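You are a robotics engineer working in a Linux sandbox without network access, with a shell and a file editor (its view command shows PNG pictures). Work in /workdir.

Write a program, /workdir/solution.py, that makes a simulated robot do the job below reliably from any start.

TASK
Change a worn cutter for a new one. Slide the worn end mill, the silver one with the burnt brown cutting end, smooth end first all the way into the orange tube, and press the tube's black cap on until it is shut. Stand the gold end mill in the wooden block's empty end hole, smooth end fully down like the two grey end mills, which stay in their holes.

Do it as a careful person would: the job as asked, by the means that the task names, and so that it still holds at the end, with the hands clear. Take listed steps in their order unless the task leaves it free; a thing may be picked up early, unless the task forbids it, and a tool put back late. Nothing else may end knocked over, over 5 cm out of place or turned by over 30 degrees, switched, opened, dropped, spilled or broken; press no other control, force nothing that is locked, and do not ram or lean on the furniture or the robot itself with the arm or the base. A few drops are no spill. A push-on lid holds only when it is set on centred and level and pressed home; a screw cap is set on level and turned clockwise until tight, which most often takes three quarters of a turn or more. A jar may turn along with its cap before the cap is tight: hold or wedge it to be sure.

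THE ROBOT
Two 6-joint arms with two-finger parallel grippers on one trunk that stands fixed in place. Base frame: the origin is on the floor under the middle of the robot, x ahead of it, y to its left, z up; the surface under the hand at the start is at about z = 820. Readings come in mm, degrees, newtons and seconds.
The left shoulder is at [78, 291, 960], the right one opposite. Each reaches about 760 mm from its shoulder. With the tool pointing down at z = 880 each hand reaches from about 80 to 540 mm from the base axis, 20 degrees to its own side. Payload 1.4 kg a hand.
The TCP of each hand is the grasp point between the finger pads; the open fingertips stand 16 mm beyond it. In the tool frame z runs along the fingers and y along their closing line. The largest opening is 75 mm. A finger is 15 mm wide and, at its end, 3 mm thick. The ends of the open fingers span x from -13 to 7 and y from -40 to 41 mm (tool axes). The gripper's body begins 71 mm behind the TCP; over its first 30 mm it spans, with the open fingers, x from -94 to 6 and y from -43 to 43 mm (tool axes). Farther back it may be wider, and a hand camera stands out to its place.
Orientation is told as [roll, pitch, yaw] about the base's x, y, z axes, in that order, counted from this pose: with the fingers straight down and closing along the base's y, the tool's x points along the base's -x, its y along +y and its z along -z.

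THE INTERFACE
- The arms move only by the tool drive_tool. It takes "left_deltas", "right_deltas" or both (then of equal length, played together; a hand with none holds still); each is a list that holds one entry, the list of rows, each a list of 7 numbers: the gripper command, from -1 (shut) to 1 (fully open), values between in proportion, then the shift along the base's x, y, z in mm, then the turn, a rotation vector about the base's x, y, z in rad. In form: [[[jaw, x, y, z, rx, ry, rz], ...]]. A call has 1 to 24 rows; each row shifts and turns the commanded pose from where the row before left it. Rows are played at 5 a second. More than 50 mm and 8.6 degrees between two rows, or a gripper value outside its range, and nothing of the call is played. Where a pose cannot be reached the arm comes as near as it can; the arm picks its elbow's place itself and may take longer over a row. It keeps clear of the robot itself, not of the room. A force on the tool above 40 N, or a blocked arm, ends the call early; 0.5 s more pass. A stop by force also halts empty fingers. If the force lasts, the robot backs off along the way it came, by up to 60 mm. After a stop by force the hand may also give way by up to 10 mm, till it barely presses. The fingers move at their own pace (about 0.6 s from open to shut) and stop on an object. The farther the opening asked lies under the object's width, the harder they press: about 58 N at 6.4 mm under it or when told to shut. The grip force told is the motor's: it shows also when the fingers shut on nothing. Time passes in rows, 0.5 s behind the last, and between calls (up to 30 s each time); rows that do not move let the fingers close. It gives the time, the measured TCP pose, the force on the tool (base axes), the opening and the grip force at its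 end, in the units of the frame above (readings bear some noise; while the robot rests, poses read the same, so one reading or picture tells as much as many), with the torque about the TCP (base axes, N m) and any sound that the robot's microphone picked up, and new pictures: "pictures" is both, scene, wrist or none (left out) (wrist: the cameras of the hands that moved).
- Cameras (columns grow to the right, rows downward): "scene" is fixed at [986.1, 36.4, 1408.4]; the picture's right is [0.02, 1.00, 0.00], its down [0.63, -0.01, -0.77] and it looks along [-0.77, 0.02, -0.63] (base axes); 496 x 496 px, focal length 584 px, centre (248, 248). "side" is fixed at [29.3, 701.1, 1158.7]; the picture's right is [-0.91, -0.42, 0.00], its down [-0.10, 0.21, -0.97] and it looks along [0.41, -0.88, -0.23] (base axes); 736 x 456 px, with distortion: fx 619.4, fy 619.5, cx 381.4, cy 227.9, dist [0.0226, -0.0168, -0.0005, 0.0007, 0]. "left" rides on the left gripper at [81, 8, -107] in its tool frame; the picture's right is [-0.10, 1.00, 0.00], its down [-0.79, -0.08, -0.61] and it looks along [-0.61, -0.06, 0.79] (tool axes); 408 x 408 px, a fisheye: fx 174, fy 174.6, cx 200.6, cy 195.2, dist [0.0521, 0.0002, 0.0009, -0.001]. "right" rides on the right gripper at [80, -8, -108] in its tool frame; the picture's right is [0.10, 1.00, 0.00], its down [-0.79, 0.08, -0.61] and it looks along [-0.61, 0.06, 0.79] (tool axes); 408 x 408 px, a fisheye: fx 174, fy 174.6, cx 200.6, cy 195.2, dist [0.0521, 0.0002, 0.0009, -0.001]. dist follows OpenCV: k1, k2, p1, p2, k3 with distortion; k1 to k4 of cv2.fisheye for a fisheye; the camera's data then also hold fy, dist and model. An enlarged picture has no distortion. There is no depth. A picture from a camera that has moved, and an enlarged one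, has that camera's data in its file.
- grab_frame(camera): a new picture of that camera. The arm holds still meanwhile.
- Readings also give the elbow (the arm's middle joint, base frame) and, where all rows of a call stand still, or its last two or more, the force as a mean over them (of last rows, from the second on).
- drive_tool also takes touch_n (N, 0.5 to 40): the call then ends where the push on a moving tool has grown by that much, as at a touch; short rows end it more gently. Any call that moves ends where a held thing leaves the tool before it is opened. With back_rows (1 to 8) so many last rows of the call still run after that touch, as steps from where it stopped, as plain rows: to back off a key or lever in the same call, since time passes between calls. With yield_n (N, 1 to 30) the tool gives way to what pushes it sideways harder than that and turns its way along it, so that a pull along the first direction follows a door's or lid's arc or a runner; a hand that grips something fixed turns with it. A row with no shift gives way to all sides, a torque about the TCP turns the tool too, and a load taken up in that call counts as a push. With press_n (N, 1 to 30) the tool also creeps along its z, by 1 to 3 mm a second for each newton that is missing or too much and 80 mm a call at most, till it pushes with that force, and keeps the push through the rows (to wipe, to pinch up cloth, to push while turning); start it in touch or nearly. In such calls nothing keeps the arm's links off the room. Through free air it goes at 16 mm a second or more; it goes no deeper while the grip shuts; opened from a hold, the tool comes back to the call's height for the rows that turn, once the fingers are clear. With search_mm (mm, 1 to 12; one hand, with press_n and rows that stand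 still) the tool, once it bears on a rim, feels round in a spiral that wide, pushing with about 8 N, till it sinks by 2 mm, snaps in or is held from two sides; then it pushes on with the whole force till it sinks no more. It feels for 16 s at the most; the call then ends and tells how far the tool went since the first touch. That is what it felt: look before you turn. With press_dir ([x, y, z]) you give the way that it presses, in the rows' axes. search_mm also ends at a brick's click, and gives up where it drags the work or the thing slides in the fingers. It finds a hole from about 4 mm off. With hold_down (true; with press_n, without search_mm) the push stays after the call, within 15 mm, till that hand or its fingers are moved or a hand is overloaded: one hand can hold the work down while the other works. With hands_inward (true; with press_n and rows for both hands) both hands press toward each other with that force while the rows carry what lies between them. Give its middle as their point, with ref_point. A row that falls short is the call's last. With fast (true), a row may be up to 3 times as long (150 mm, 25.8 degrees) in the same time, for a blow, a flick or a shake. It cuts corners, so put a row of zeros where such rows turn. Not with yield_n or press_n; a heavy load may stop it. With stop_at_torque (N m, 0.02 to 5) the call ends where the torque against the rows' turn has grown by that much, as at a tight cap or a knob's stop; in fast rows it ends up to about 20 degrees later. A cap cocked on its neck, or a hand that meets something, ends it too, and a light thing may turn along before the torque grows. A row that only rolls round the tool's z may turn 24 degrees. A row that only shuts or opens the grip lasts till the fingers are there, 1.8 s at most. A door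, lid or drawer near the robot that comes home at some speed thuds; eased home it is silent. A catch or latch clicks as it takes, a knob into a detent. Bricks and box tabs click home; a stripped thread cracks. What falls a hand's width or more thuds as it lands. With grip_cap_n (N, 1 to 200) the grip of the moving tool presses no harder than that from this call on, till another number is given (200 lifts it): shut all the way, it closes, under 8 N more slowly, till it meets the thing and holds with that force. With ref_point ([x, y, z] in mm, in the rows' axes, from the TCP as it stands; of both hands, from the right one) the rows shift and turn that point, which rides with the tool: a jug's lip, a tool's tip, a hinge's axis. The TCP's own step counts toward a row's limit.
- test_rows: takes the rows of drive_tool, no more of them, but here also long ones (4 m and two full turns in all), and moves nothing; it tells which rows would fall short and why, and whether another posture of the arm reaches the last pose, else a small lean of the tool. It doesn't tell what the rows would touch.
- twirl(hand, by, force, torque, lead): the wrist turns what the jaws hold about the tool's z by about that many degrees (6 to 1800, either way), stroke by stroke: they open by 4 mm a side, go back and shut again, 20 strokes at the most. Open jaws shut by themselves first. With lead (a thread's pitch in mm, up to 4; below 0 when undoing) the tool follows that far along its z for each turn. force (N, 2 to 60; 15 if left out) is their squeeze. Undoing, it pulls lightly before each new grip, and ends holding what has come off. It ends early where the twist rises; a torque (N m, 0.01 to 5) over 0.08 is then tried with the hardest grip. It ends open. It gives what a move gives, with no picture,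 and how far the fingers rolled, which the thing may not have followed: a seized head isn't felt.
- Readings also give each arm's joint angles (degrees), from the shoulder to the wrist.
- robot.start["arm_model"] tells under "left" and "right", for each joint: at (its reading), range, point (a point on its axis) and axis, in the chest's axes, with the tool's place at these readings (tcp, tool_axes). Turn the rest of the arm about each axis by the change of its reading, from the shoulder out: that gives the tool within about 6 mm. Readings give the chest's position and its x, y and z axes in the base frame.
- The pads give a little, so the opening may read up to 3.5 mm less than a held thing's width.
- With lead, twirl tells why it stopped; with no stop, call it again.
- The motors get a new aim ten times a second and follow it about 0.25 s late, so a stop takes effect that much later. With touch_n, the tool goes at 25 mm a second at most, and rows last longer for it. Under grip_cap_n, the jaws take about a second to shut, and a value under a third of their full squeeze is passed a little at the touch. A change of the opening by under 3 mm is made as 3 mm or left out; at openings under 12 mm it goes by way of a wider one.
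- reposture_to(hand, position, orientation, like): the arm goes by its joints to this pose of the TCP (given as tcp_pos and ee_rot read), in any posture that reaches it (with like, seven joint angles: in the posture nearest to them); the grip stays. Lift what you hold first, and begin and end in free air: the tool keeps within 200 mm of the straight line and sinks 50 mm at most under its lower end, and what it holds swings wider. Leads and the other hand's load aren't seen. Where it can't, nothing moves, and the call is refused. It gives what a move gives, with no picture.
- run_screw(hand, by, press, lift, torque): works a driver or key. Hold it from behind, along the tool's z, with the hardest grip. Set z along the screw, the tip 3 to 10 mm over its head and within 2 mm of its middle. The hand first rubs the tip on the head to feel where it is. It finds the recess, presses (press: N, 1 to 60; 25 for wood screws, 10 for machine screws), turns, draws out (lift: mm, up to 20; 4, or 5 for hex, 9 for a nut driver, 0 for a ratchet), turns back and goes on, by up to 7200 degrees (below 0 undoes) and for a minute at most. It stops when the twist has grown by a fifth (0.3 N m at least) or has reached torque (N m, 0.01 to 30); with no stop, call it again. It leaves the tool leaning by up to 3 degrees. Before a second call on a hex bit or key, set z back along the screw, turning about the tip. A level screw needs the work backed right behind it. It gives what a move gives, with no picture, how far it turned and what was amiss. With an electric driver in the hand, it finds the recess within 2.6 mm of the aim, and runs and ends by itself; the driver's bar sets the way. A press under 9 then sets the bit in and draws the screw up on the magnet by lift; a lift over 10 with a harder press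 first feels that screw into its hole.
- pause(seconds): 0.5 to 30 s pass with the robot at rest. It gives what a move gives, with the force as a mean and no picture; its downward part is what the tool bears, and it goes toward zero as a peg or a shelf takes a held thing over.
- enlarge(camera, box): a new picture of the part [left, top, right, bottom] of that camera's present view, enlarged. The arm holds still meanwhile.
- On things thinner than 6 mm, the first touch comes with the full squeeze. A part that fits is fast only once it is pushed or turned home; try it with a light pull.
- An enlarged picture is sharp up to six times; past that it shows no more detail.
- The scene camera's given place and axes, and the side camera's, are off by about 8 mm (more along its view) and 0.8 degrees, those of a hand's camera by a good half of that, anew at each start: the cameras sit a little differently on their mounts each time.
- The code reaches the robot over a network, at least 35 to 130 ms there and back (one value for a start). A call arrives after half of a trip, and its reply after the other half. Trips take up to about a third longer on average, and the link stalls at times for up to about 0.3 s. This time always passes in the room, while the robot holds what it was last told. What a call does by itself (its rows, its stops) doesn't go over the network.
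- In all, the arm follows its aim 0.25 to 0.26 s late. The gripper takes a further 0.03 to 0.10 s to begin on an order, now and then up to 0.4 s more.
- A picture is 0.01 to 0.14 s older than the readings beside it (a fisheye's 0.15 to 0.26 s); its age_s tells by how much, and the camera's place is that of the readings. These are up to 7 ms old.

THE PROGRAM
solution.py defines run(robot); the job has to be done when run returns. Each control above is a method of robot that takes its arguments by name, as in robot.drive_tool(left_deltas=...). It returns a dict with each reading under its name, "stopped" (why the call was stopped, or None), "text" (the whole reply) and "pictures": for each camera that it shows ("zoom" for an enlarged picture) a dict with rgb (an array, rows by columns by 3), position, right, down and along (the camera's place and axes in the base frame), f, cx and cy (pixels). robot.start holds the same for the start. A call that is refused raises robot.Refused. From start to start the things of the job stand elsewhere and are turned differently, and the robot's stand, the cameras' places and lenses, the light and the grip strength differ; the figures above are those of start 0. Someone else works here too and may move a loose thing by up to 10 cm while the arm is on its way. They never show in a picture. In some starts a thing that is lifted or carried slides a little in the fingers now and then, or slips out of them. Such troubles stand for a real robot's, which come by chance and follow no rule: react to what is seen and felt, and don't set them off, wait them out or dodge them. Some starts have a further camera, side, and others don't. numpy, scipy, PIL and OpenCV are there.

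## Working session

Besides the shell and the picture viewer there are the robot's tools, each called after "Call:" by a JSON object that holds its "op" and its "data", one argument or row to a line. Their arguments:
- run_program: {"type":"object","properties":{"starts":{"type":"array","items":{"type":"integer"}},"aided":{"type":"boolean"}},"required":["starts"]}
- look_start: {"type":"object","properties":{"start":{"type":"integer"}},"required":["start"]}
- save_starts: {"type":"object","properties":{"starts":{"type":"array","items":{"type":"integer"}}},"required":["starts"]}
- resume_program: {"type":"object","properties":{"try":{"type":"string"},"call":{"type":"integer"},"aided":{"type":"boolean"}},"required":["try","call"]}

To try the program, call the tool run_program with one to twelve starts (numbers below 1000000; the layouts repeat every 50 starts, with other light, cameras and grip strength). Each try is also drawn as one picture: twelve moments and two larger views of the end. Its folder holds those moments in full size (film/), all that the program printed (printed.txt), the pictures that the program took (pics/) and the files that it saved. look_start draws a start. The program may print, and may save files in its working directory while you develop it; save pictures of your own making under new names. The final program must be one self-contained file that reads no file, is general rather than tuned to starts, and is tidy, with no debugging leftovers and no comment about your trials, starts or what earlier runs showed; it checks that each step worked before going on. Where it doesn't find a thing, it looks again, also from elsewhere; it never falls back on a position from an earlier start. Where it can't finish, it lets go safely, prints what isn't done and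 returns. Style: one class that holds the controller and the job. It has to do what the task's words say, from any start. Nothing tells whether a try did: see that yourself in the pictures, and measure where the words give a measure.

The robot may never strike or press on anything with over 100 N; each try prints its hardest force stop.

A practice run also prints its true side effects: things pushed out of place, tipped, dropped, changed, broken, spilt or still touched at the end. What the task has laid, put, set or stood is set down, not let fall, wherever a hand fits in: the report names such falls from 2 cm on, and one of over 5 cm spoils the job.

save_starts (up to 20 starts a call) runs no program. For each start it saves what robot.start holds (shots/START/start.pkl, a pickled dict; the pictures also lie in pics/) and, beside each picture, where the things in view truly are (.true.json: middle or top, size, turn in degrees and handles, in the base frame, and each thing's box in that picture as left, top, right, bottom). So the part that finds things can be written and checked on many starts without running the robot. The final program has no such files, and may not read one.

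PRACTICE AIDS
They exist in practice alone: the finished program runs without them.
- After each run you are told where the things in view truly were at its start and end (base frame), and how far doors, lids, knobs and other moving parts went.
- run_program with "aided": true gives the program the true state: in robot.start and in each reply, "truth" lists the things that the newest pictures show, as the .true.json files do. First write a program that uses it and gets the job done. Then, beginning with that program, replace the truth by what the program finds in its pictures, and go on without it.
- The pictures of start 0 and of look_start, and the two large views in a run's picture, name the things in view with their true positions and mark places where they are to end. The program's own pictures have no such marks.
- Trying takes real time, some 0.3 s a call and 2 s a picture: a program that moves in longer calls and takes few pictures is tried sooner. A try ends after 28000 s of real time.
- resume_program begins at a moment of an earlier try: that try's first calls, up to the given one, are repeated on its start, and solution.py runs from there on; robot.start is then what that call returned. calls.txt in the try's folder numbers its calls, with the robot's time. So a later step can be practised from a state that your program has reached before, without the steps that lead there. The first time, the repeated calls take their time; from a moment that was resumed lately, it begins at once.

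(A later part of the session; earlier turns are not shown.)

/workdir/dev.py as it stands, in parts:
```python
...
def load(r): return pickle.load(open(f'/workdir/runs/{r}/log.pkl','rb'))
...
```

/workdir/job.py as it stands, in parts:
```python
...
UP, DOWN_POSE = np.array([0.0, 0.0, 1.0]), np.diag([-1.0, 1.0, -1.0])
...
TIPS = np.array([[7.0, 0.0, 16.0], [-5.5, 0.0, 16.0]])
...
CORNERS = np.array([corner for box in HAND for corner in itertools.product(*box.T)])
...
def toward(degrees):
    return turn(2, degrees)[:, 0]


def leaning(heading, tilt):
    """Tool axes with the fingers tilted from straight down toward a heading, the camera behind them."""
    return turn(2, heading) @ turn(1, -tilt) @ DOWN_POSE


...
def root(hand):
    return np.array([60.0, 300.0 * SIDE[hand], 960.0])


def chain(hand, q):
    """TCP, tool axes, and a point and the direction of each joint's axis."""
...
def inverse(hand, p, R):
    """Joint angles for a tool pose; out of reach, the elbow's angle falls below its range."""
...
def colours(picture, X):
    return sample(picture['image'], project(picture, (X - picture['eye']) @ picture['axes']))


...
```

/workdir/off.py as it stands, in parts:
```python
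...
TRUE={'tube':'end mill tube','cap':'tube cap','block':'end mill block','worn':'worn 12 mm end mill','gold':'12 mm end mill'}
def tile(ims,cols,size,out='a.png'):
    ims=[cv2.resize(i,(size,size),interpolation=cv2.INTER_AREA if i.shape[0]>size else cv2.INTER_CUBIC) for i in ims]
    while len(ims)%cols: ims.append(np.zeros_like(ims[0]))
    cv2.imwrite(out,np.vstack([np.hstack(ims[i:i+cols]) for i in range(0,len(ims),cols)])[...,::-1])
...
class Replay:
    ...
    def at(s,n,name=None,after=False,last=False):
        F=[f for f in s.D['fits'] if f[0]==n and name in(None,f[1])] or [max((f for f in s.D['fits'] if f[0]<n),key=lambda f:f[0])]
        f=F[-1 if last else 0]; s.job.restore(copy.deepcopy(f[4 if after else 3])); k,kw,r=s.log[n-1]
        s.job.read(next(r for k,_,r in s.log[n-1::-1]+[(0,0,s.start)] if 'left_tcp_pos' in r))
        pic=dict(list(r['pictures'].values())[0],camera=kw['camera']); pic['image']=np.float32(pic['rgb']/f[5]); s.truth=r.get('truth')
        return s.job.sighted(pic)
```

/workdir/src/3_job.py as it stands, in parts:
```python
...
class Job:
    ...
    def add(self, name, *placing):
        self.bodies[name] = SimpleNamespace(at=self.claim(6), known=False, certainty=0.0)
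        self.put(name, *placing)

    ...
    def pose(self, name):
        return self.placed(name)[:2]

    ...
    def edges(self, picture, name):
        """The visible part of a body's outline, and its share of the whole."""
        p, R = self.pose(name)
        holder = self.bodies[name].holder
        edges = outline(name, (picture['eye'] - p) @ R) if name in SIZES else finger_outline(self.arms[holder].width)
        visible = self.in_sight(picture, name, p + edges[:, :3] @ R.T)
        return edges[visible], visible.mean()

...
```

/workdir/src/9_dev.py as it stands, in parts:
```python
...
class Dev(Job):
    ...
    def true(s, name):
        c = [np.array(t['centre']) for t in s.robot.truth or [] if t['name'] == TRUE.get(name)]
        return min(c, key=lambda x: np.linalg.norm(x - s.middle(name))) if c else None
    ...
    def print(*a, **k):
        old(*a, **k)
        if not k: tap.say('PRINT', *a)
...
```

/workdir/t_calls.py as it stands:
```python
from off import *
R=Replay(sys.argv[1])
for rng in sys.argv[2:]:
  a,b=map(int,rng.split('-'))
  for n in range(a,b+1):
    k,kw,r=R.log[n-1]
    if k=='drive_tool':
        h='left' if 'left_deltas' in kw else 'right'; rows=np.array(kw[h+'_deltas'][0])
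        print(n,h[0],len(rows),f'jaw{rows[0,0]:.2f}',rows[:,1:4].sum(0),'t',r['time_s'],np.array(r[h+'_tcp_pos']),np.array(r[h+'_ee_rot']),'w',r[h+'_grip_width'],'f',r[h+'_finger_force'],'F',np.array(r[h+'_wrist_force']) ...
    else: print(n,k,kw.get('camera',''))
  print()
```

```bash
cd /workdir; export OMP_NUM_THREADS=1; python t_calls.py 025_start17 213-219 | cut -c1-150; python - <<'E'
from off import *
import json
for run in ('025_start17','025_start23','025_start18','025_start6','025_start25','024_start9','024_start20'):
    R=Replay(run); best=[]
    for n,(k,kw,r) in enumerate(R.log,1):
        if k=='drive_tool' and 'left_deltas' in kw:
            M=Rotation.from_euler('xyz',r['left_ee_rot'],degrees=True).as_matrix()@DOWN_POSE; q=inverse('left',np.array(r['left_tcp_pos']),M); p,M,pts,_=chain('left',q)
            X=np.vstack([p+CORNERS@M.T,pts[2:5]]); X=X[X[:,0]>290]
            if len(X): i=X[:,1].argmax(); best.append((X[i,1].round(),n,X[i].round().tolist(),'tcp',p.round().tolist(),'wrist',pts[3].round().tolist()))
    print(run,max(best))
J=json.load(open(glob.glob('shots/0/pics/*side*.true.json')[0])); 
for f in glob.glob('shots/0/pics/*.true.json'):
    J=json.load(open(f)); J=J if isinstance(J,list) else J['things']
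    for t in J:
        if t['name'] not in TRUE.values(): print(f[-20:],t['name'],t.get('centre',t.get('top')),t.get('size'))
E
```

```text
213 r 6 jaw-1.00 [ 7.6  7.6 44.3] t 371.7 [424.8  82.9 854.9] [ -0.3  30.7 165.7] w 11.1 f 51.8 F [-1.  -0.9 -4. ] 
214 r 8 jaw-1.00 [ -0.9  -2.9 100.6] t 373.9 [426.   84.6 972.8] [ -0.6  30.8 165.5] w 11.1 f 52.0 F [-2.6 -4.4 -1.5] 
215 enlarge right
216 r 24 jaw-1.00 [183.4 -71.8  68.2] t 379.5 [ 608.9   11.6 1026.3] [ -6.6 -55.8  56.5] w 11.1 f 51.6 F [ 2.4  1.5 -0.3] 
217 r 3 jaw-1.00 [ 6.4 -5.1 -0.5] t 380.7 [ 615.1    6.1 1020.3] [  0.6 -57.7  48.7] w 11.1 f 52.1 F [2.9 2.  0.3] 
218 l 19 jaw1.00 [ 258.7 -317.1  -15.7] t 383.9 [ 300.6  389.3 1015. ] [ 30.8 -19.    1.1] w 74.5 f 0.1 F [ 0.3 -0.1  1.5] stopped in row 13 (left han
219 r 3 jaw-1.00 [ -1.5   0.5 -14.5] t 385.1 [ 610.1    4.2 1000.4] [  3.4 -53.4  46.3] w 11.1 f 52.4 F [-7.8 -4.1 -3.5] 

025_start17 (np.float64(406.0), 218, [331.0, 406.0, 1141.0], 'tcp', [301.0, 389.0, 1015.0], 'wrist', [273.0, 304.0, 1234.0])
025_start23 (np.float64(470.0), 298, [392.0, 470.0, 1180.0], 'tcp', [405.0, 403.0, 1069.0], 'wrist', [311.0, 369.0, 1292.0])
025_start18 (np.float64(465.0), 374, [405.0, 465.0, 1179.0], 'tcp', [424.0, 405.0, 1065.0], 'wrist', [321.0, 362.0, 1281.0])
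025_start6 (np.float64(482.0), 105, [290.0, 482.0, 1131.0], 'tcp', [263.0, 409.0, 1032.0], 'wrist', [219.0, 390.0, 1272.0])
025_start25 (np.float64(492.0), 130, [292.0, 492.0, 1178.0], 'tcp', [318.0, 273.0, 1018.0], 'wrist', [292.0, 381.0, 1223.0])
024_start9 (np.float64(286.0), 65, [421.0, 286.0, 1064.0], 'tcp', [404.0, 91.0, 857.0], 'wrist', [440.0, 201.0, 1059.0])
024_start20 (np.float64(493.0), 289, [322.0, 493.0, 1167.0], 'tcp', [341.0, 433.0, 1053.0], 'wrist', [262.0, 381.0, 1278.0])
s/000_side.true.json tube [487.0, 61.0, 824.0] [14.0, 14.0]
s/000_side.true.json fourth block hole [620.0, 63.0, 828.0] [14.0, 14.0]
s/000_side.true.json tool holder [362.0, 503.0, 1087.0] [63.0, 63.0, 159.0]
s/000_side.true.json collet nut [620.0, 320.0, 927.0] [50.0, 50.0, 22.0]
s/000_side.true.json tool holder [449.0, 511.0, 1082.0] [63.0, 63.0, 148.0]
s/000_side.true.json collet chuck [620.0, 320.0, 882.0] [63.0, 63.0, 98.0]
s/000_side.true.json collet [626.0, -140.0, 844.0] [33.0, 31.0, 40.0]
s/000_side.true.json collet [626.0, -192.0, 844.0] [33.0, 31.0, 40.0]
s/000_side.true.json tool holder [554.0, 517.0, 1090.0] [63.0, 63.0, 164.0]
/000_scene.true.json tube [487.0, 61.0, 824.0] [14.0, 14.0]
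/000_scene.true.json fourth block hole [620.0, 63.0, 828.0] [14.0, 14.0]
/000_scene.true.json tool holder [362.0, 503.0, 1087.0] [63.0, 63.0, 159.0]
/000_scene.true.json collet nut [620.0, 320.0, 927.0] [50.0, 50.0, 22.0]
/000_scene.true.json tool holder [449.0, 511.0, 1082.0] [63.0, 63.0, 148.0]
/000_scene.true.json collet chuck [620.0, 320.0, 882.0] [63.0, 63.0, 98.0]
/000_scene.true.json collet [626.0, -140.0, 844.0] [33.0, 31.0, 40.0]
/000_scene.true.json collet [626.0, -192.0, 844.0] [33.0, 31.0, 40.0]
/000_scene.true.json tool holder [554.0, 517.0, 1090.0] [63.0, 63.0, 164.0]
/000_right.true.json tube [487.0, 61.0, 824.0] [14.0, 14.0]
/000_right.true.json fourth block hole [620.0, 63.0, 828.0] [14.0, 14.0]
/000_right.true.json tool holder [362.0, 503.0, 1087.0] [63.0, 63.0, 159.0]
/000_right.true.json collet nut [620.0, 320.0, 927.0] [50.0, 50.0, 22.0]
/000_right.true.json tool holder [449.0, 511.0, 1082.0] [63.0, 63.0, 148.0]
/000_right.true.json collet chuck [620.0, 320.0, 882.0] [63.0, 63.0, 98.0]
/000_right.true.json collet [626.0, -140.0, 844.0] [33.0, 31.0, 40.0]
/000_right.true.json collet [626.0, -192.0, 844.0] [33.0, 31.0, 40.0]
/000_right.true.json tool holder [554.0, 517.0, 1090.0] [63.0, 63.0, 164.0]
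s/000_left.true.json tube [487.0, 61.0, 824.0] [14.0, 14.0]
s/000_left.true.json fourth block hole [620.0, 63.0, 828.0] [14.0, 14.0]
s/000_left.true.json tool holder [362.0, 503.0, 1087.0] [63.0, 63.0, 159.0]
s/000_left.true.json collet nut [620.0, 320.0, 927.0] [50.0, 50.0, 22.0]
s/000_left.true.json tool holder [449.0, 511.0, 1082.0] [63.0, 63.0, 148.0]
s/000_left.true.json collet chuck [620.0, 320.0, 882.0] [63.0, 63.0, 98.0]
s/000_left.true.json collet [626.0, -140.0, 844.0] [33.0, 31.0, 40.0]
s/000_left.true.json collet [626.0, -192.0, 844.0] [33.0, 31.0, 40.0]
s/000_left.true.json tool holder [554.0, 517.0, 1090.0] [63.0, 63.0, 164.0]
```

View /workdir/runs/025_start17/film.png

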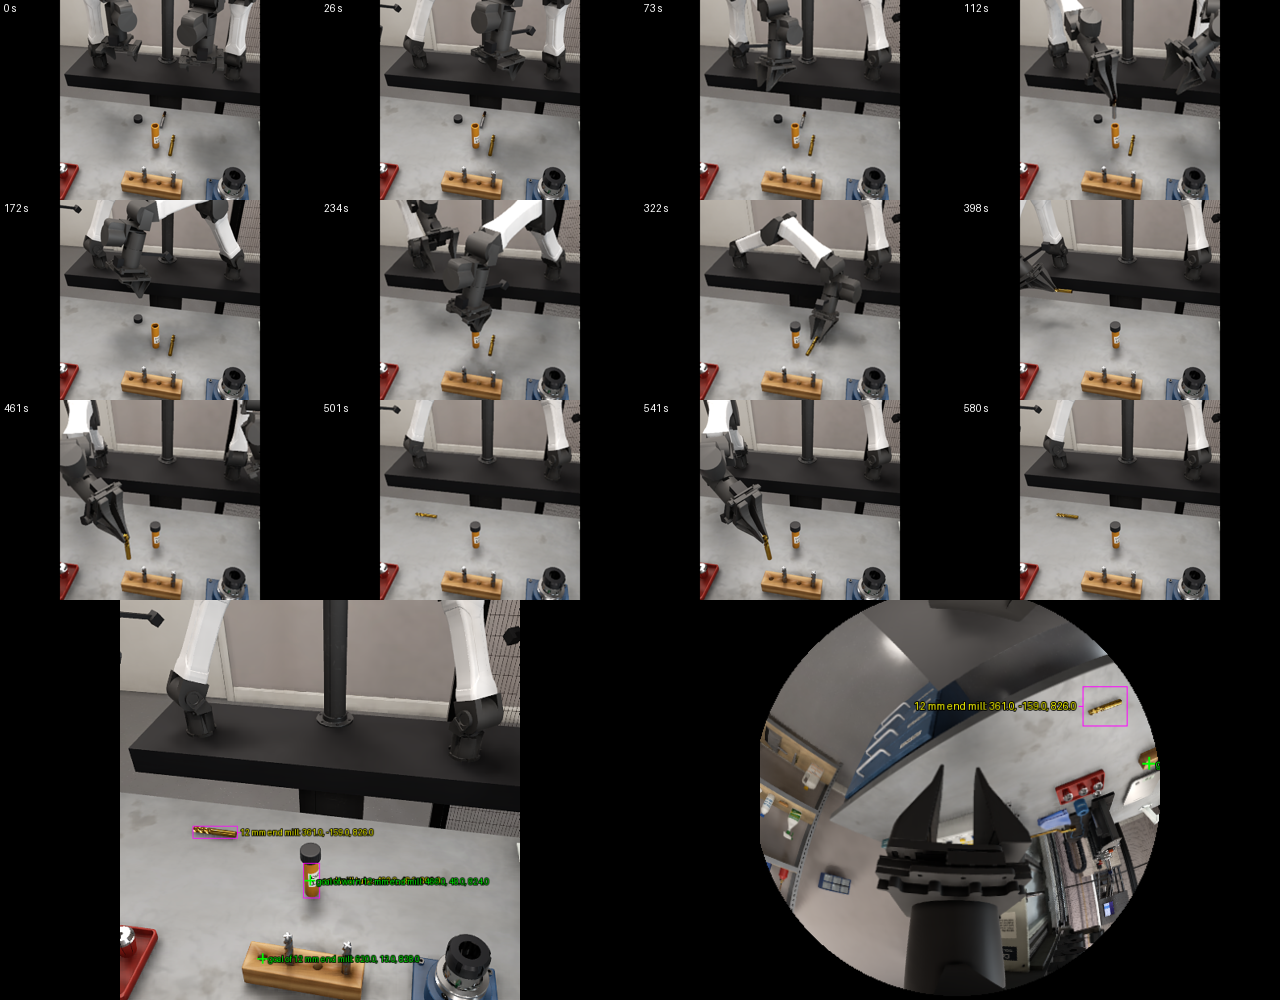

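```bash
cd /workdir; export OMP_NUM_THREADS=1; python - <<'E'
from off import *
ims=[]
for s in (0,):
    st=pickle.load(open(f'shots/{s}/start.pkl','rb'))
    a=st['pictures']['side']['rgb']; ims.append(cv2.copyMakeBorder(a,140,140,0,0,0))
R=Replay('025_start17')
for n,(k,kw,r) in enumerate(R.log,1):
    if k=='grab_frame' and kw['camera']=='left' and n in range(20,130): print(n,np.array(r['pictures']['left']['position']),np.array(r['pictures']['left']['along']).round(2).tolist())
ims.append(R.log[20][2]['pictures']['left']['rgb'] if 'left' in R.log[20][2]['pictures'] else R.log[21][2]['pictures']['left']['rgb'])
tile(ims,2,736)
E
```

```text
21 [ 226.6  192.2 1059.7] [0.76, -0.61, -0.22]
23 [ 301.8   84.2 1064.6] [0.87, -0.23, -0.44]
57 [ 302.4  324.7 1016.2] [0.48, -0.88, 0.05]
96 [ 282.9   41.1 1039.5] [0.55, -0.66, -0.51]
110 [ 372.4  111.3 1042.4] [0.7, -0.51, -0.5]
```

View /workdir/a.png

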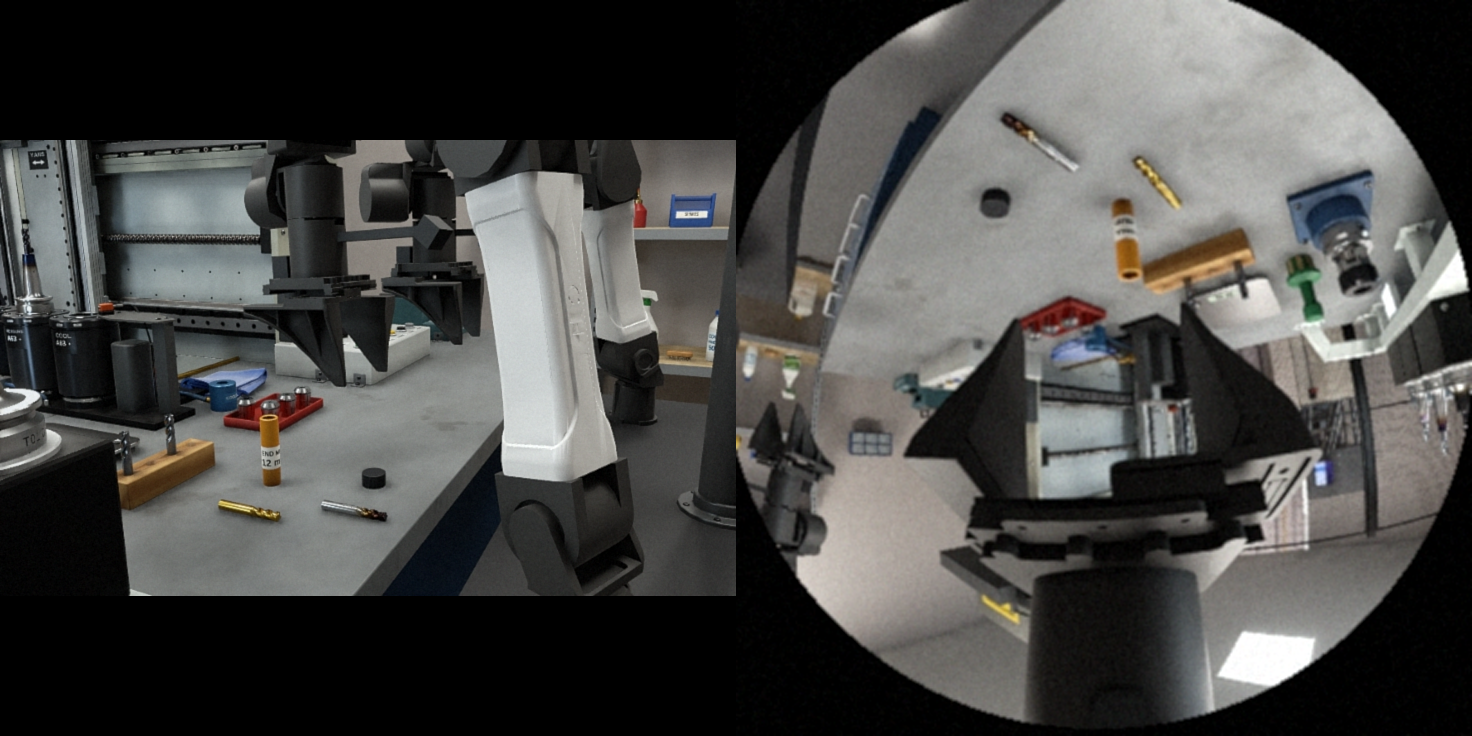

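```bash
cd /workdir; export OMP_NUM_THREADS=1; grep -A12 "PICK cap" runs/025_start11/trace.txt | cut -c1-170| head -24; grep -B3 -A8 "^\[118 " runs/025_start5/trace.txt | cut -c1-170 | head -30;  grep -E "^\[(104|105|106|107|108|109|11[0-6]) " runs/025_start5/trace.txt | cut -c1-170
```

```text
[115 216s] PICK cap {'hand': 'right', 'along': 0, 'heading': 90, 'tilt': 12, 'opening': 48, 'ease': np.float64(14.178558807944158)}
[117 222s]  survey scene cap[11.4  3.3 -0. ] tube[11.9  3.6  0. ] block[13.7  7.3  0. ] gold[11.1  5.5 -0. ]
[118 222s]  survey right tube[10.9  2.8  0. ] block[13.3  6.4  0. ] gold[10.8  4.6 -0. ]
[118 222s] PRINT Setback: the cap is not where it was.
[118 222s] CLEAR
[121 229s]  survey scene cap[470.9 -87.3 829. ] tube[10.9  2.6  0. ] block[733.3  26.4 838. ] gold[10.8  4.7 -0. ]
[121 229s] PICK cap {'hand': 'right', 'along': 0, 'heading': 90, 'tilt': 12, 'opening': 48, 'ease': np.float64(14.490009371695557)}
[123 235s]  survey scene cap[10.9  2.7 -0. ] tube[10.9  2.5  0. ] block[13.3  6.5  0. ] gold[10.8  4.8 -0. ]
[124 235s]  survey right tube[10.4  2.3  0. ] block[13.   6.1  0. ] gold[10.5  4.3 -0. ]
[124 235s] PRINT Setback: the cap is not where it was.
[124 235s] CLEAR
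[127 242s]  survey scene cap[470.8 -87.5 829. ] tube[10.5  2.1  0. ] block[733.1  26.2 838. ] gold[10.5  4.5 -0. ]
[127 242s] PICK cap {'hand': 'right', 'along': 0, 'heading': 90, 'tilt': 12, 'opening': 48, 'ease': np.float64(13.999522044683811)}
[129 248s]  survey scene cap[10.8  2.5 -0. ] tube[10.4  2.1  0. ] block[13.1  6.2  0. ] gold[10.5  4.5 -0. ]
[130 248s]  survey right tube[10.3  2.2  0. ] block[12.9  6.   0. ] gold[10.5  4.3 -0. ]
[130 248s] PRINT Setback: the cap is not where it was.
[130 248s] CLEAR
[133 255s]  survey scene cap[470.8 -87.5 829. ] tube[10.4  2.   0. ] block[732.9  26.1 838. ] gold[10.5  4.4 -0. ]
[133 255s] PICK cap {'hand': 'right', 'along': 0, 'heading': 90, 'tilt': 12, 'opening': 48, 'ease': np.float64(12.927397992272137)}
[135 261s]  survey scene cap[10.8  2.5 -0. ] tube[10.4  2.   0. ] block[12.9  6.1  0. ] gold[10.5  4.5 -0. ]
[136 261s]  survey right tube[10.4  2.1  0. ] block[12.9  6.   0. ] gold[10.4  4.4 -0. ]
[136 261s] PRINT Setback: the cap is not where it was.
[136 261s] CLEAR
[138 268s] PRINT Not done: shutting the tube; standing the gold end mill in the block.
[110 201s]   glide left [449.8 -91.5 959.1] err [0.8 1.2 3.1]
[111 203s]   glide left [450.6 -90.3 993.4] err [0.6 0.5 5.5]
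[111 203s] CLEAR
[118 218s]   fit FAILED scene tube 88 [0.43, 0.06]
[118 218s] FILLED scene False 0.26 1.0
[118 218s] PRINT Setback: the worn mill is not seen in the tube.
[118 218s] CLEAR
[119 218s]   fit FAILED scene tube 88 [0.45, 0.07]
[119 218s] FILLED scene False 0.26 1.0
[120 218s]   fit FAILED scene tube 88 [0.15, 0.12]
[120 218s]   fit FAILED scene tube 88 [0.15, 0.12]
[120 218s]   adopt scene tube True [456.3 -97.5 866.1] -> [459.4 -91.  866.1] 0
[121 218s]  inspect scene tube[6.3 6.4 0. ]
[121 218s]  survey scene cap[466.4 -33.  829. ] block[726.9  82.6 838. ] gold[ 3.7 10.3 -0. ] tube[6.3 6.4 0. ]
[123 226s] FILLED left False 0.67 1.0
[104 189s] DIP worn True [-0.2  0.5 -5.5]
[105 194s]   glide left [447.2 -88.1 928.6] err [1.1 0.1 2.9]
[106 195s]   glide left [447.2 -88.1 928.7] err [ 0.5 -1.   1. ]
[110 201s]   glide left [449.8 -91.5 959.1] err [0.8 1.2 3.1]
[111 203s]   glide left [450.6 -90.3 993.4] err [0.6 0.5 5.5]
[111 203s] CLEAR
```

```bash
cd /workdir; export OMP_NUM_THREADS=1; grep -E "^\[(5[7-9]|[6-9][0-9]|10[0-4]) " runs/025_start5/trace.txt | grep -v "glide\|settle" | cut -c1-170; python t_calls.py 025_start5 100-111 | cut -c1-150
```

```text
[57 109s]  survey left cap[ 5.5  5.4 -0. ] gold[ 3.9  7.8 -0. ] worn[ 4.3  6.7 -0. ]
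[57 109s] PICK worn {'hand': 'left', 'along': 80.0, 'heading': 0, 'tilt': -30, 'opening': 28, 'ease': 15.25}
[60 119s]   fit FAILED scene cap 52 [0.11, 0.11]
[60 119s]   fit FAILED scene block 92 [0.42, 0.39]
[60 119s]   fit FAILED scene worn 72 [0.29, 0.28]
[60 119s]   fit FAILED scene block 92 [0.42, 0.39]
[60 119s]   fit FAILED scene worn 72 [0.29, 0.28]
[60 119s]   fit FAILED scene cap 52 [0.11, 0.12]
[60 119s]   fit FAILED scene block 92 [0.41, 0.39]
[60 119s]   fit FAILED scene worn 72 [0.29, 0.28]
[60 119s]   fit FAILED scene cap 52 [0.11, 0.11]
[60 119s]   fit FAILED scene worn 72 [0.29, 0.28]
[60 119s]   fit FAILED scene cap 52 [0.11, 0.11]
[60 119s]   fit FAILED scene block 92 [0.42, 0.39]
[60 119s]   fit FAILED scene cap 46 [0.32, 0.17]
[60 119s]   adopt scene cap False [465.5 -34.6 829. ] -> [470.7  19.8 829. ] 0
[60 119s]   fit FAILED scene cap 52 [0.44, 0.32]
[60 119s]   adopt scene cap False [465.5 -34.6 829. ] -> [ 630.4 -203.7  829. ] 0
[60 119s]   fit FAILED scene block 95 [0.36, 0.17]
[60 119s]   adopt scene block False [727.1  79.  838. ] -> [726.8 117.9 838. ] 94
[60 119s]   adopt scene block True [727.1  79.  838. ] -> [728.7  98.6 838. ] 94
[61 119s]   fit FAILED scene block 96 [0.33, 0.3]
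[61 119s]  inspect scene 
[61 119s]   fit FAILED scene worn 58 [0.49, 0.47]
[61 119s]   fit FAILED scene worn 60 [0.47, 0.24]
[61 119s]   adopt scene worn True [450.2  53.7 826. ] -> [ 468.4 -182.   826. ] 3
[62 119s]   fit FAILED scene worn 58 [0.3, 0.2]
[62 119s]  inspect scene 
[62 119s]  survey scene tube[6.3 3.9 0. ]
[63 119s]  survey left cap[ 4.7  5.4 -0. ] tube[5.6 4.  0. ] block[ 5.7 10.4  0. ] worn[ 3.2  6.5 -0. ]
[67 134s]  inspect left worn[2.5 6.7 0. ]
[69 137s]  inspect left worn[2.5 6.8 0. ]
[71 142s]  picked True 10.8
[73 144s]  inspect left worn[1.2 6.6 2.1]
[77 156s]  survey scene cap[ 5.   5.2 -0. ] tube[5.9 3.8 0. ] block[ 5.9 10.2  0. ] gold[ 2.6  8.2 -0. ]
[78 156s]  survey right cap[ 6.   6.5 -0. ] tube[7.  5.5 0. ] block[ 6.6 12.3  0. ] gold[ 3.4  9.8 -0. ]
[79 156s]  survey left tube[6.9 5.6 0. ]
[80 156s]  inspect left worn[5.3 9.5 2.1]
[84 166s]  inspect left tube[7.  5.7 0. ] worn[5.3 8.6 0.8]
[85 166s]  inspect right tube[6.7 6.8 0.1] worn[ 7.2  7.1 -0.6]
[86 166s]  inspect scene tube[6.4 6.4 0.1] worn[ 6.8  7.5 -0.6]
[86 166s]  MEASURE landing [0.8, -1.9] h 16.9 slant 1.8 held [62.5 -0.3 51.2] [-0.862, 0.003, -0.507] True
[90 176s]  inspect left tube[6.4 6.3 0.1] worn[ 6.   7.2 -0.5]
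[91 176s]  inspect right tube[6.3 6.5 0.1] worn[ 6.2  7.1 -0.7]
[92 176s]  inspect scene tube[6.3 6.5 0.1] worn[ 6.2  7.1 -0.7]
[92 176s]  MEASURE landing [1.89, 0.68] h 8.8 slant 0.8 held [62.5 -0.2 51.5] [-0.864, 0.002, -0.504] True
[93 180s]  trim 1 [0.27, -0.14]
[94 180s]  inspect left tube[6.3 6.5 0.1] worn[ 6.   6.5 -0.4]
[95 180s]  inspect right tube[6.2 6.5 0.1] worn[ 5.9  6.5 -0.4]
[96 180s]  inspect scene tube[6.3 6.5 0.1] worn[ 5.9  6.5 -0.4]
[96 180s]  MEASURE landing [0.46, 0.03] h 8.1 slant 0.7 held [62.5 -0.2 51.6] [-0.864, 0.002, -0.503] True
[104 189s] DIP worn True [-0.2  0.5 -5.5]
100 l 2 jaw-1.00 [ 0.1 -0.1 -2. ] t 185.2 [438.4 -98.9 999.5] [ -6.5 -60.8 -39.7] w 10.8 f 54.7 F [-1.9  2.6 -1.7] 
101 l 2 jaw-1.00 [ 0.1 -0.1 -2. ] t 186.2 [438.3 -99.1 999.1] [ -6.4 -60.8 -39.7] w 10.8 f 54.7 F [-1.5  2.2 -0.4] 
102 l 2 jaw-1.00 [ 0.1 -0.1 -2. ] t 187.2 [438.6 -98.7 999. ] [ -6.5 -60.7 -39.7] w 10.8 f 54.7 F [-1.4  1.   0.9] 
103 l 2 jaw-1.00 [ 0.1 -0.1 -2. ] t 188.3 [439.3 -99.1 996.9] [ -6.5 -60.6 -39.7] w 10.8 f 55.5 F [-0.1  1.1 -1. ] 
104 l 2 jaw-1.00 [ 0.1 -0.1 -2. ] t 189.3 [438.8 -99.5 995.7] [ -6.5 -60.6 -39.7] w 10.8 f 54.8 F [-0.1 -0.7 -0.1] 
105 l 17 jaw-1.00 [ -0.6   1.2 -57.5] t 193.5 [438.9 -99.6 939. ] [ -6.6 -61.2 -39.5] w 10.8 f 54.9 F [-0.6  0.   1.5] 
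106 l 3 jaw-1.00 [-1.4 -0.6 -1.8] t 194.7 [ 438.3 -100.7  937. ] [ -5.9 -61.3 -40.2] w 10.8 f 55.0 F [-0.4  0.7  0.6] 
107 l 3 jaw-0.58 [0. 0. 0.] t 196.1 [ 438.7 -100.9  937.5] [ -5.9 -61.4 -40.2] w 16.0 f 0.0 F [-1.8  1.2  0.8] 
108 l 3 jaw-0.45 [0. 0. 0.] t 197.5 [ 440.  -102.1  939.9] [ -6.1 -62.1 -40. ] w 20.9 f 0.0 F [-0.4  0.3  0.2] 
109 l 3 jaw-0.23 [0. 0. 0.] t 198.9 [ 440.3 -103.   941.4] [ -6.1 -62.5 -40. ] w 28.9 f 0.0 F [0.9 0.5 0.6] 
110 l 8 jaw-0.23 [ 1.1 -0.4 39. ] t 201.2 [ 440.8 -101.7  969. ] [ -6.2 -62.8 -39.9] w 28.9 f 0.0 F [-0.2  1.2 -1.9] 
111 l 4 jaw-0.23 [-0.1  1.9 33.8] t 202.6 [ 441.1 -101.1 1005.1] [ -6.2 -62.9 -39.9] w 28.9 f 0.1 F [ 1.1  0.6 -2.3] 
```

View /workdir/runs/025_start5/film.png

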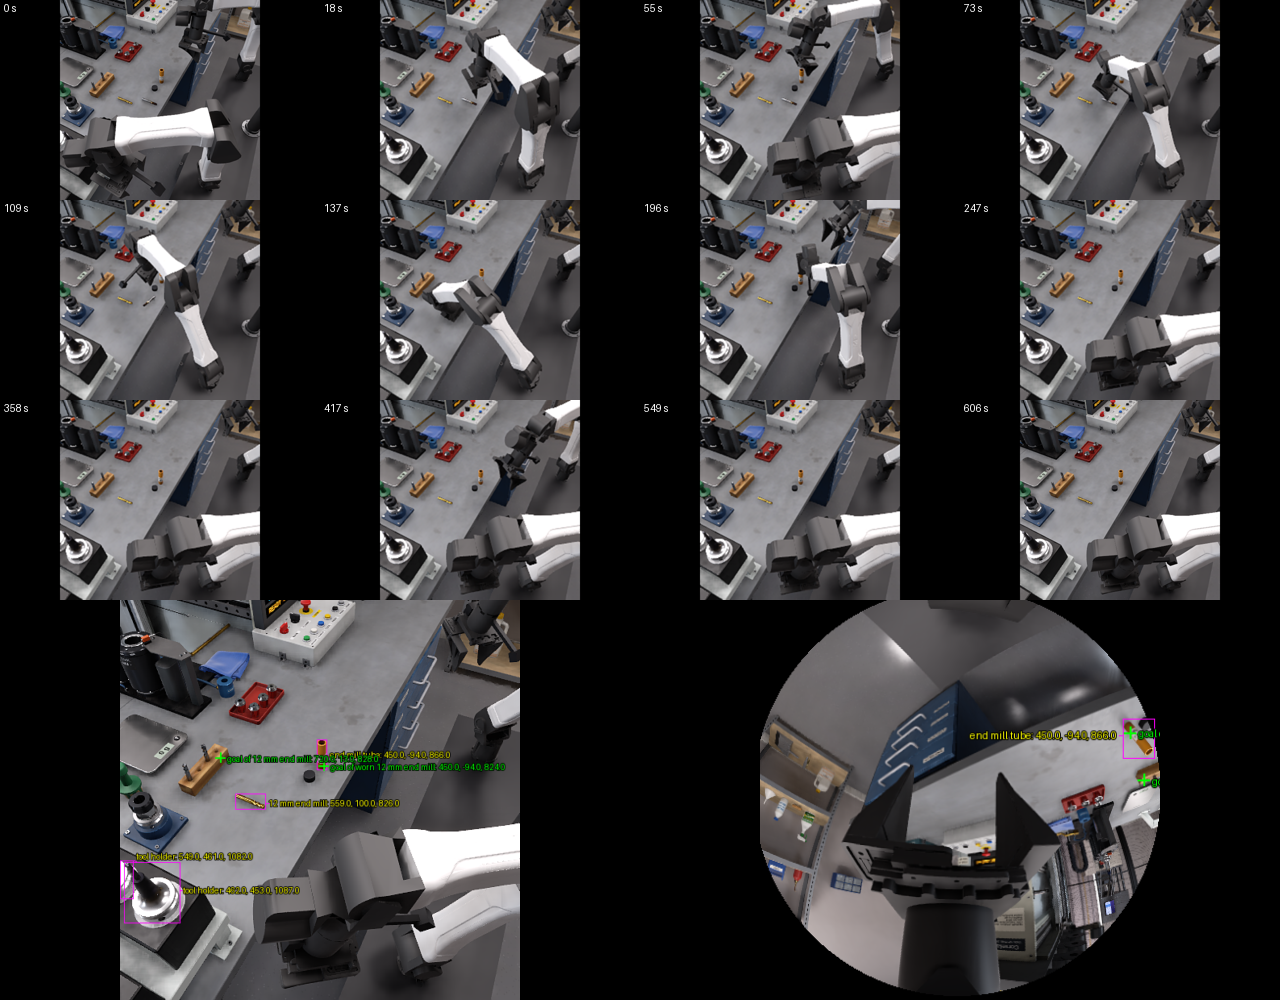

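```bash
cd /workdir; export OMP_NUM_THREADS=1; python - <<'E'
from off import *
np.set_printoptions(precision=2)
for r,z,t in ((170,80,18),(140,80,18),(130,80,25),(120,100,25),(130,60,20),(110,80,25),(130,100,15)):
    worst=1e9
    for h in range(40,-30,-5):
        p=root('left')+r*toward(h)+z*UP; R=leaning(h,t); X=p+np.vstack([CORNERS,TIPS+[0,45,0],TIPS-[0,45,0]])@R.T
        worst=min(worst,np.maximum(315-X[:,0],355-X[:,1]).min())
    print(r,z,t,round(worst),inverse('left',p,R),X[:,2].min().round(), (X-root('left'))@toward(h).min() if 0 else ((X-root('left'))@toward(h)).min().round())
for run in ('025_start18','025_start4','025_start5','025_start6','025_start23','025_start17','025_start11'):
    R=Replay(run); j=R.job; L=[]; done=set()
    for f in R.D['fits']:
        if f[1]!='worn' or not f[2] or f[0] in done: continue
        done.add(f[0]); pic=R.at(f[0],'worn',after=True,last=True)
        if j.bodies['worn'].holder or j.edges(pic,'worn')[1]<.7: continue
        p,M=j.pose('worn'); c=lambda a,b: colours(pic,p+(np.linspace(a,b,12)[:,None]*UP+[[[0,y,0]] for y in(-2.5,0,2.5)])@M.T).reshape(-1,3)
        f_,h_=c(3,25),c(58,80); w=lambda x: np.median(1-(x[:,2]+.02)/(x[:,0]+.02)); l=lambda x: x.mean()
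        L.append(f"{f[0]}{pic['camera'][0]}:w{w(f_):.1f}/{w(h_):.1f} l{(l(f_)-l(h_))/(l(f_)+l(h_)):.1f}")
    print(run,' '.join(L[:26]))
E
```

```text
170 80 18 16 [ 25.   -26.87 110.54  78.33  90.     0.  ] 1023.0 37.0
140 80 18 44 [ 25.   -32.98 113.21  81.76  90.     0.  ] 1023.0 7.0
130 80 25 64 [ 25.   -41.37 117.17  79.2   90.     0.  ] 1023.0 -13.0
120 100 25 74 [ 25.   -41.03 111.83  84.2   90.     0.  ] 1043.0 -23.0
130 60 20 56 [ 25.   -38.6  120.35  78.25  90.     0.  ] 1003.0 -6.0
110 80 25 84 [ 25.   -45.26 117.85  82.41  90.    -0.  ] 1023.0 -33.0
130 100 15 48 [ 25.   -30.44 106.85  88.59  90.     0.  ] 1043.0 2.0
025_start18 17l:w0.0/0.4 l0.6 21l:w0.0/0.6 l0.7 23l:w0.0/0.5 l0.6 29s:w0.0/0.4 l0.5 31r:w0.0/0.4 l0.6 33r:w0.0/0.5 l0.6 38l:w0.0/0.5 l0.7 41l:w0.0/0.5 l0.7 43l:w0.0/0.4 l0.7 58l:w0.0/0.5 l0.6 62l:w0.0/0.5 l0.7 65l:w0.0/0.6 l0.7 67l:w0.0/0.5 l0.7 80l:w-0.0/0.0 l0.2 81l:w0.0/0.5 l0.8 87l:w0.0/0.5 l0.7 90l:w0.0/0.6 l0.7 92l:w0.0/0.6 l0.7
025_start4 8s:w0.0/0.5 l0.5 13s:w-0.0/0.6 l0.7 17s:w-0.0/0.6 l0.5 19l:w-0.0/0.4 l0.5 21l:w-0.0/0.4 l0.5 27s:w-0.0/0.6 l0.6 29r:w0.0/0.4 l0.6 31r:w0.0/0.4 l0.5 35s:w0.0/0.5 l0.5 36l:w-0.0/0.4 l0.6 39l:w-0.0/0.4 l0.6 41l:w0.0/0.3 l0.7 50s:w-0.0/0.6 l0.6 51s:w-0.0/0.5 l0.6 53s:w-0.0/0.6 l0.5 54l:w-0.0/0.4 l0.6 57l:w0.0/0.4 l0.7 59l:w0.0/0.3 l0.7 74l:w0.0/0.4 l0.5 78l:w0.0/0.4 l0.6 81l:w0.0/0.6 l0.7 83l:w0.0/0.6 l0.7 92s:w-0.0/0.5 l0.6 93s:w0.0/0.5 l0.7 96s:w0.0/0.5 l0.7 97l:w0.0/0.5 l0.6
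025_start5 8s:w0.0/0.4 l0.5 13s:w0.0/0.5 l0.6 17s:w0.0/0.4 l0.6 19l:w0.0/0.4 l0.7 21l:w0.0/0.5 l0.6 27s:w0.0/0.4 l0.6 29r:w0.0/0.4 l0.7 31r:w0.0/0.4 l0.6 35s:w0.0/0.4 l0.6 36l:w0.0/0.4 l0.6 39l:w0.0/0.6 l0.8 41l:w-0.0/0.4 l0.8 57l:w0.0/0.5 l0.6 60s:w0.0/0.9 l0.2 63l:w0.0/0.5 l0.7 67l:w0.0/0.5 l0.7 69l:w0.0/0.5 l0.7
025_start6 8s:w0.0/0.5 l0.5 13s:w0.0/0.6 l0.8 17s:w0.0/0.6 l0.6 19l:w-0.0/0.4 l0.7 21l:w-0.0/0.5 l0.6 27s:w0.0/0.6 l0.6 29r:w-0.0/0.3 l0.6 31r:w0.0/0.4 l0.5 35s:w0.0/0.6 l0.6 36l:w-0.0/0.5 l0.6 39l:w0.0/0.4 l0.7 42l:w0.0/0.4 l0.7 59l:w0.0/0.5 l0.6 64l:w-0.0/0.5 l0.6 68l:w0.0/0.6 l0.7 71l:w0.1/0.6 l0.7
025_start23 10s:w0.0/0.6 l0.6 15s:w0.0/0.6 l0.6 19s:w-0.0/0.5 l0.5 21l:w-0.1/0.5 l0.5 23l:w-0.0/0.5 l0.6 29s:w-0.0/0.5 l0.6 37s:w0.0/0.6 l0.6 38l:w-0.0/0.5 l0.6 41l:w0.0/0.4 l0.6 44l:w0.1/0.4 l0.6 61l:w0.0/0.5 l0.6 64s:w-0.0/0.6 l0.6 65l:w-0.0/0.5 l0.5 68l:w-0.0/0.6 l0.6 70l:w-0.0/0.6 l0.6
025_start17 10s:w0.0/0.5 l0.6 15s:w0.0/0.5 l0.6 19s:w0.0/0.5 l0.6 21l:w-0.0/0.5 l0.6 23l:w-0.0/0.6 l0.6 29s:w0.0/0.5 l0.6 31r:w0.0/0.4 l0.5 33r:w-0.0/0.5 l0.6 39s:w0.0/0.5 l0.6 40r:w-0.0/0.6 l0.6 45r:w-0.0/0.6 l0.7 48r:w-0.0/0.6 l0.7
025_start11 10s:w-0.0/0.6 l0.6 15s:w0.0/0.6 l0.6 19s:w0.0/0.6 l0.6 21l:w-0.0/0.4 l0.5 23l:w-0.0/0.4 l0.5 29s:w0.0/0.6 l0.6 31r:w0.0/0.4 l0.7 33r:w0.0/0.5 l0.5 38s:w-0.0/0.5 l0.6 39l:w-0.0/0.5 l0.6 42l:w0.0/0.5 l0.7 44l:w0.0/0.4 l0.8 60l:w0.0/0.5 l0.6 63s:w-0.0/0.5 l0.7 64l:w-0.0/0.4 l0.5 67l:w0.0/0.6 l0.7 69l:w0.0/0.6 l0.7
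```

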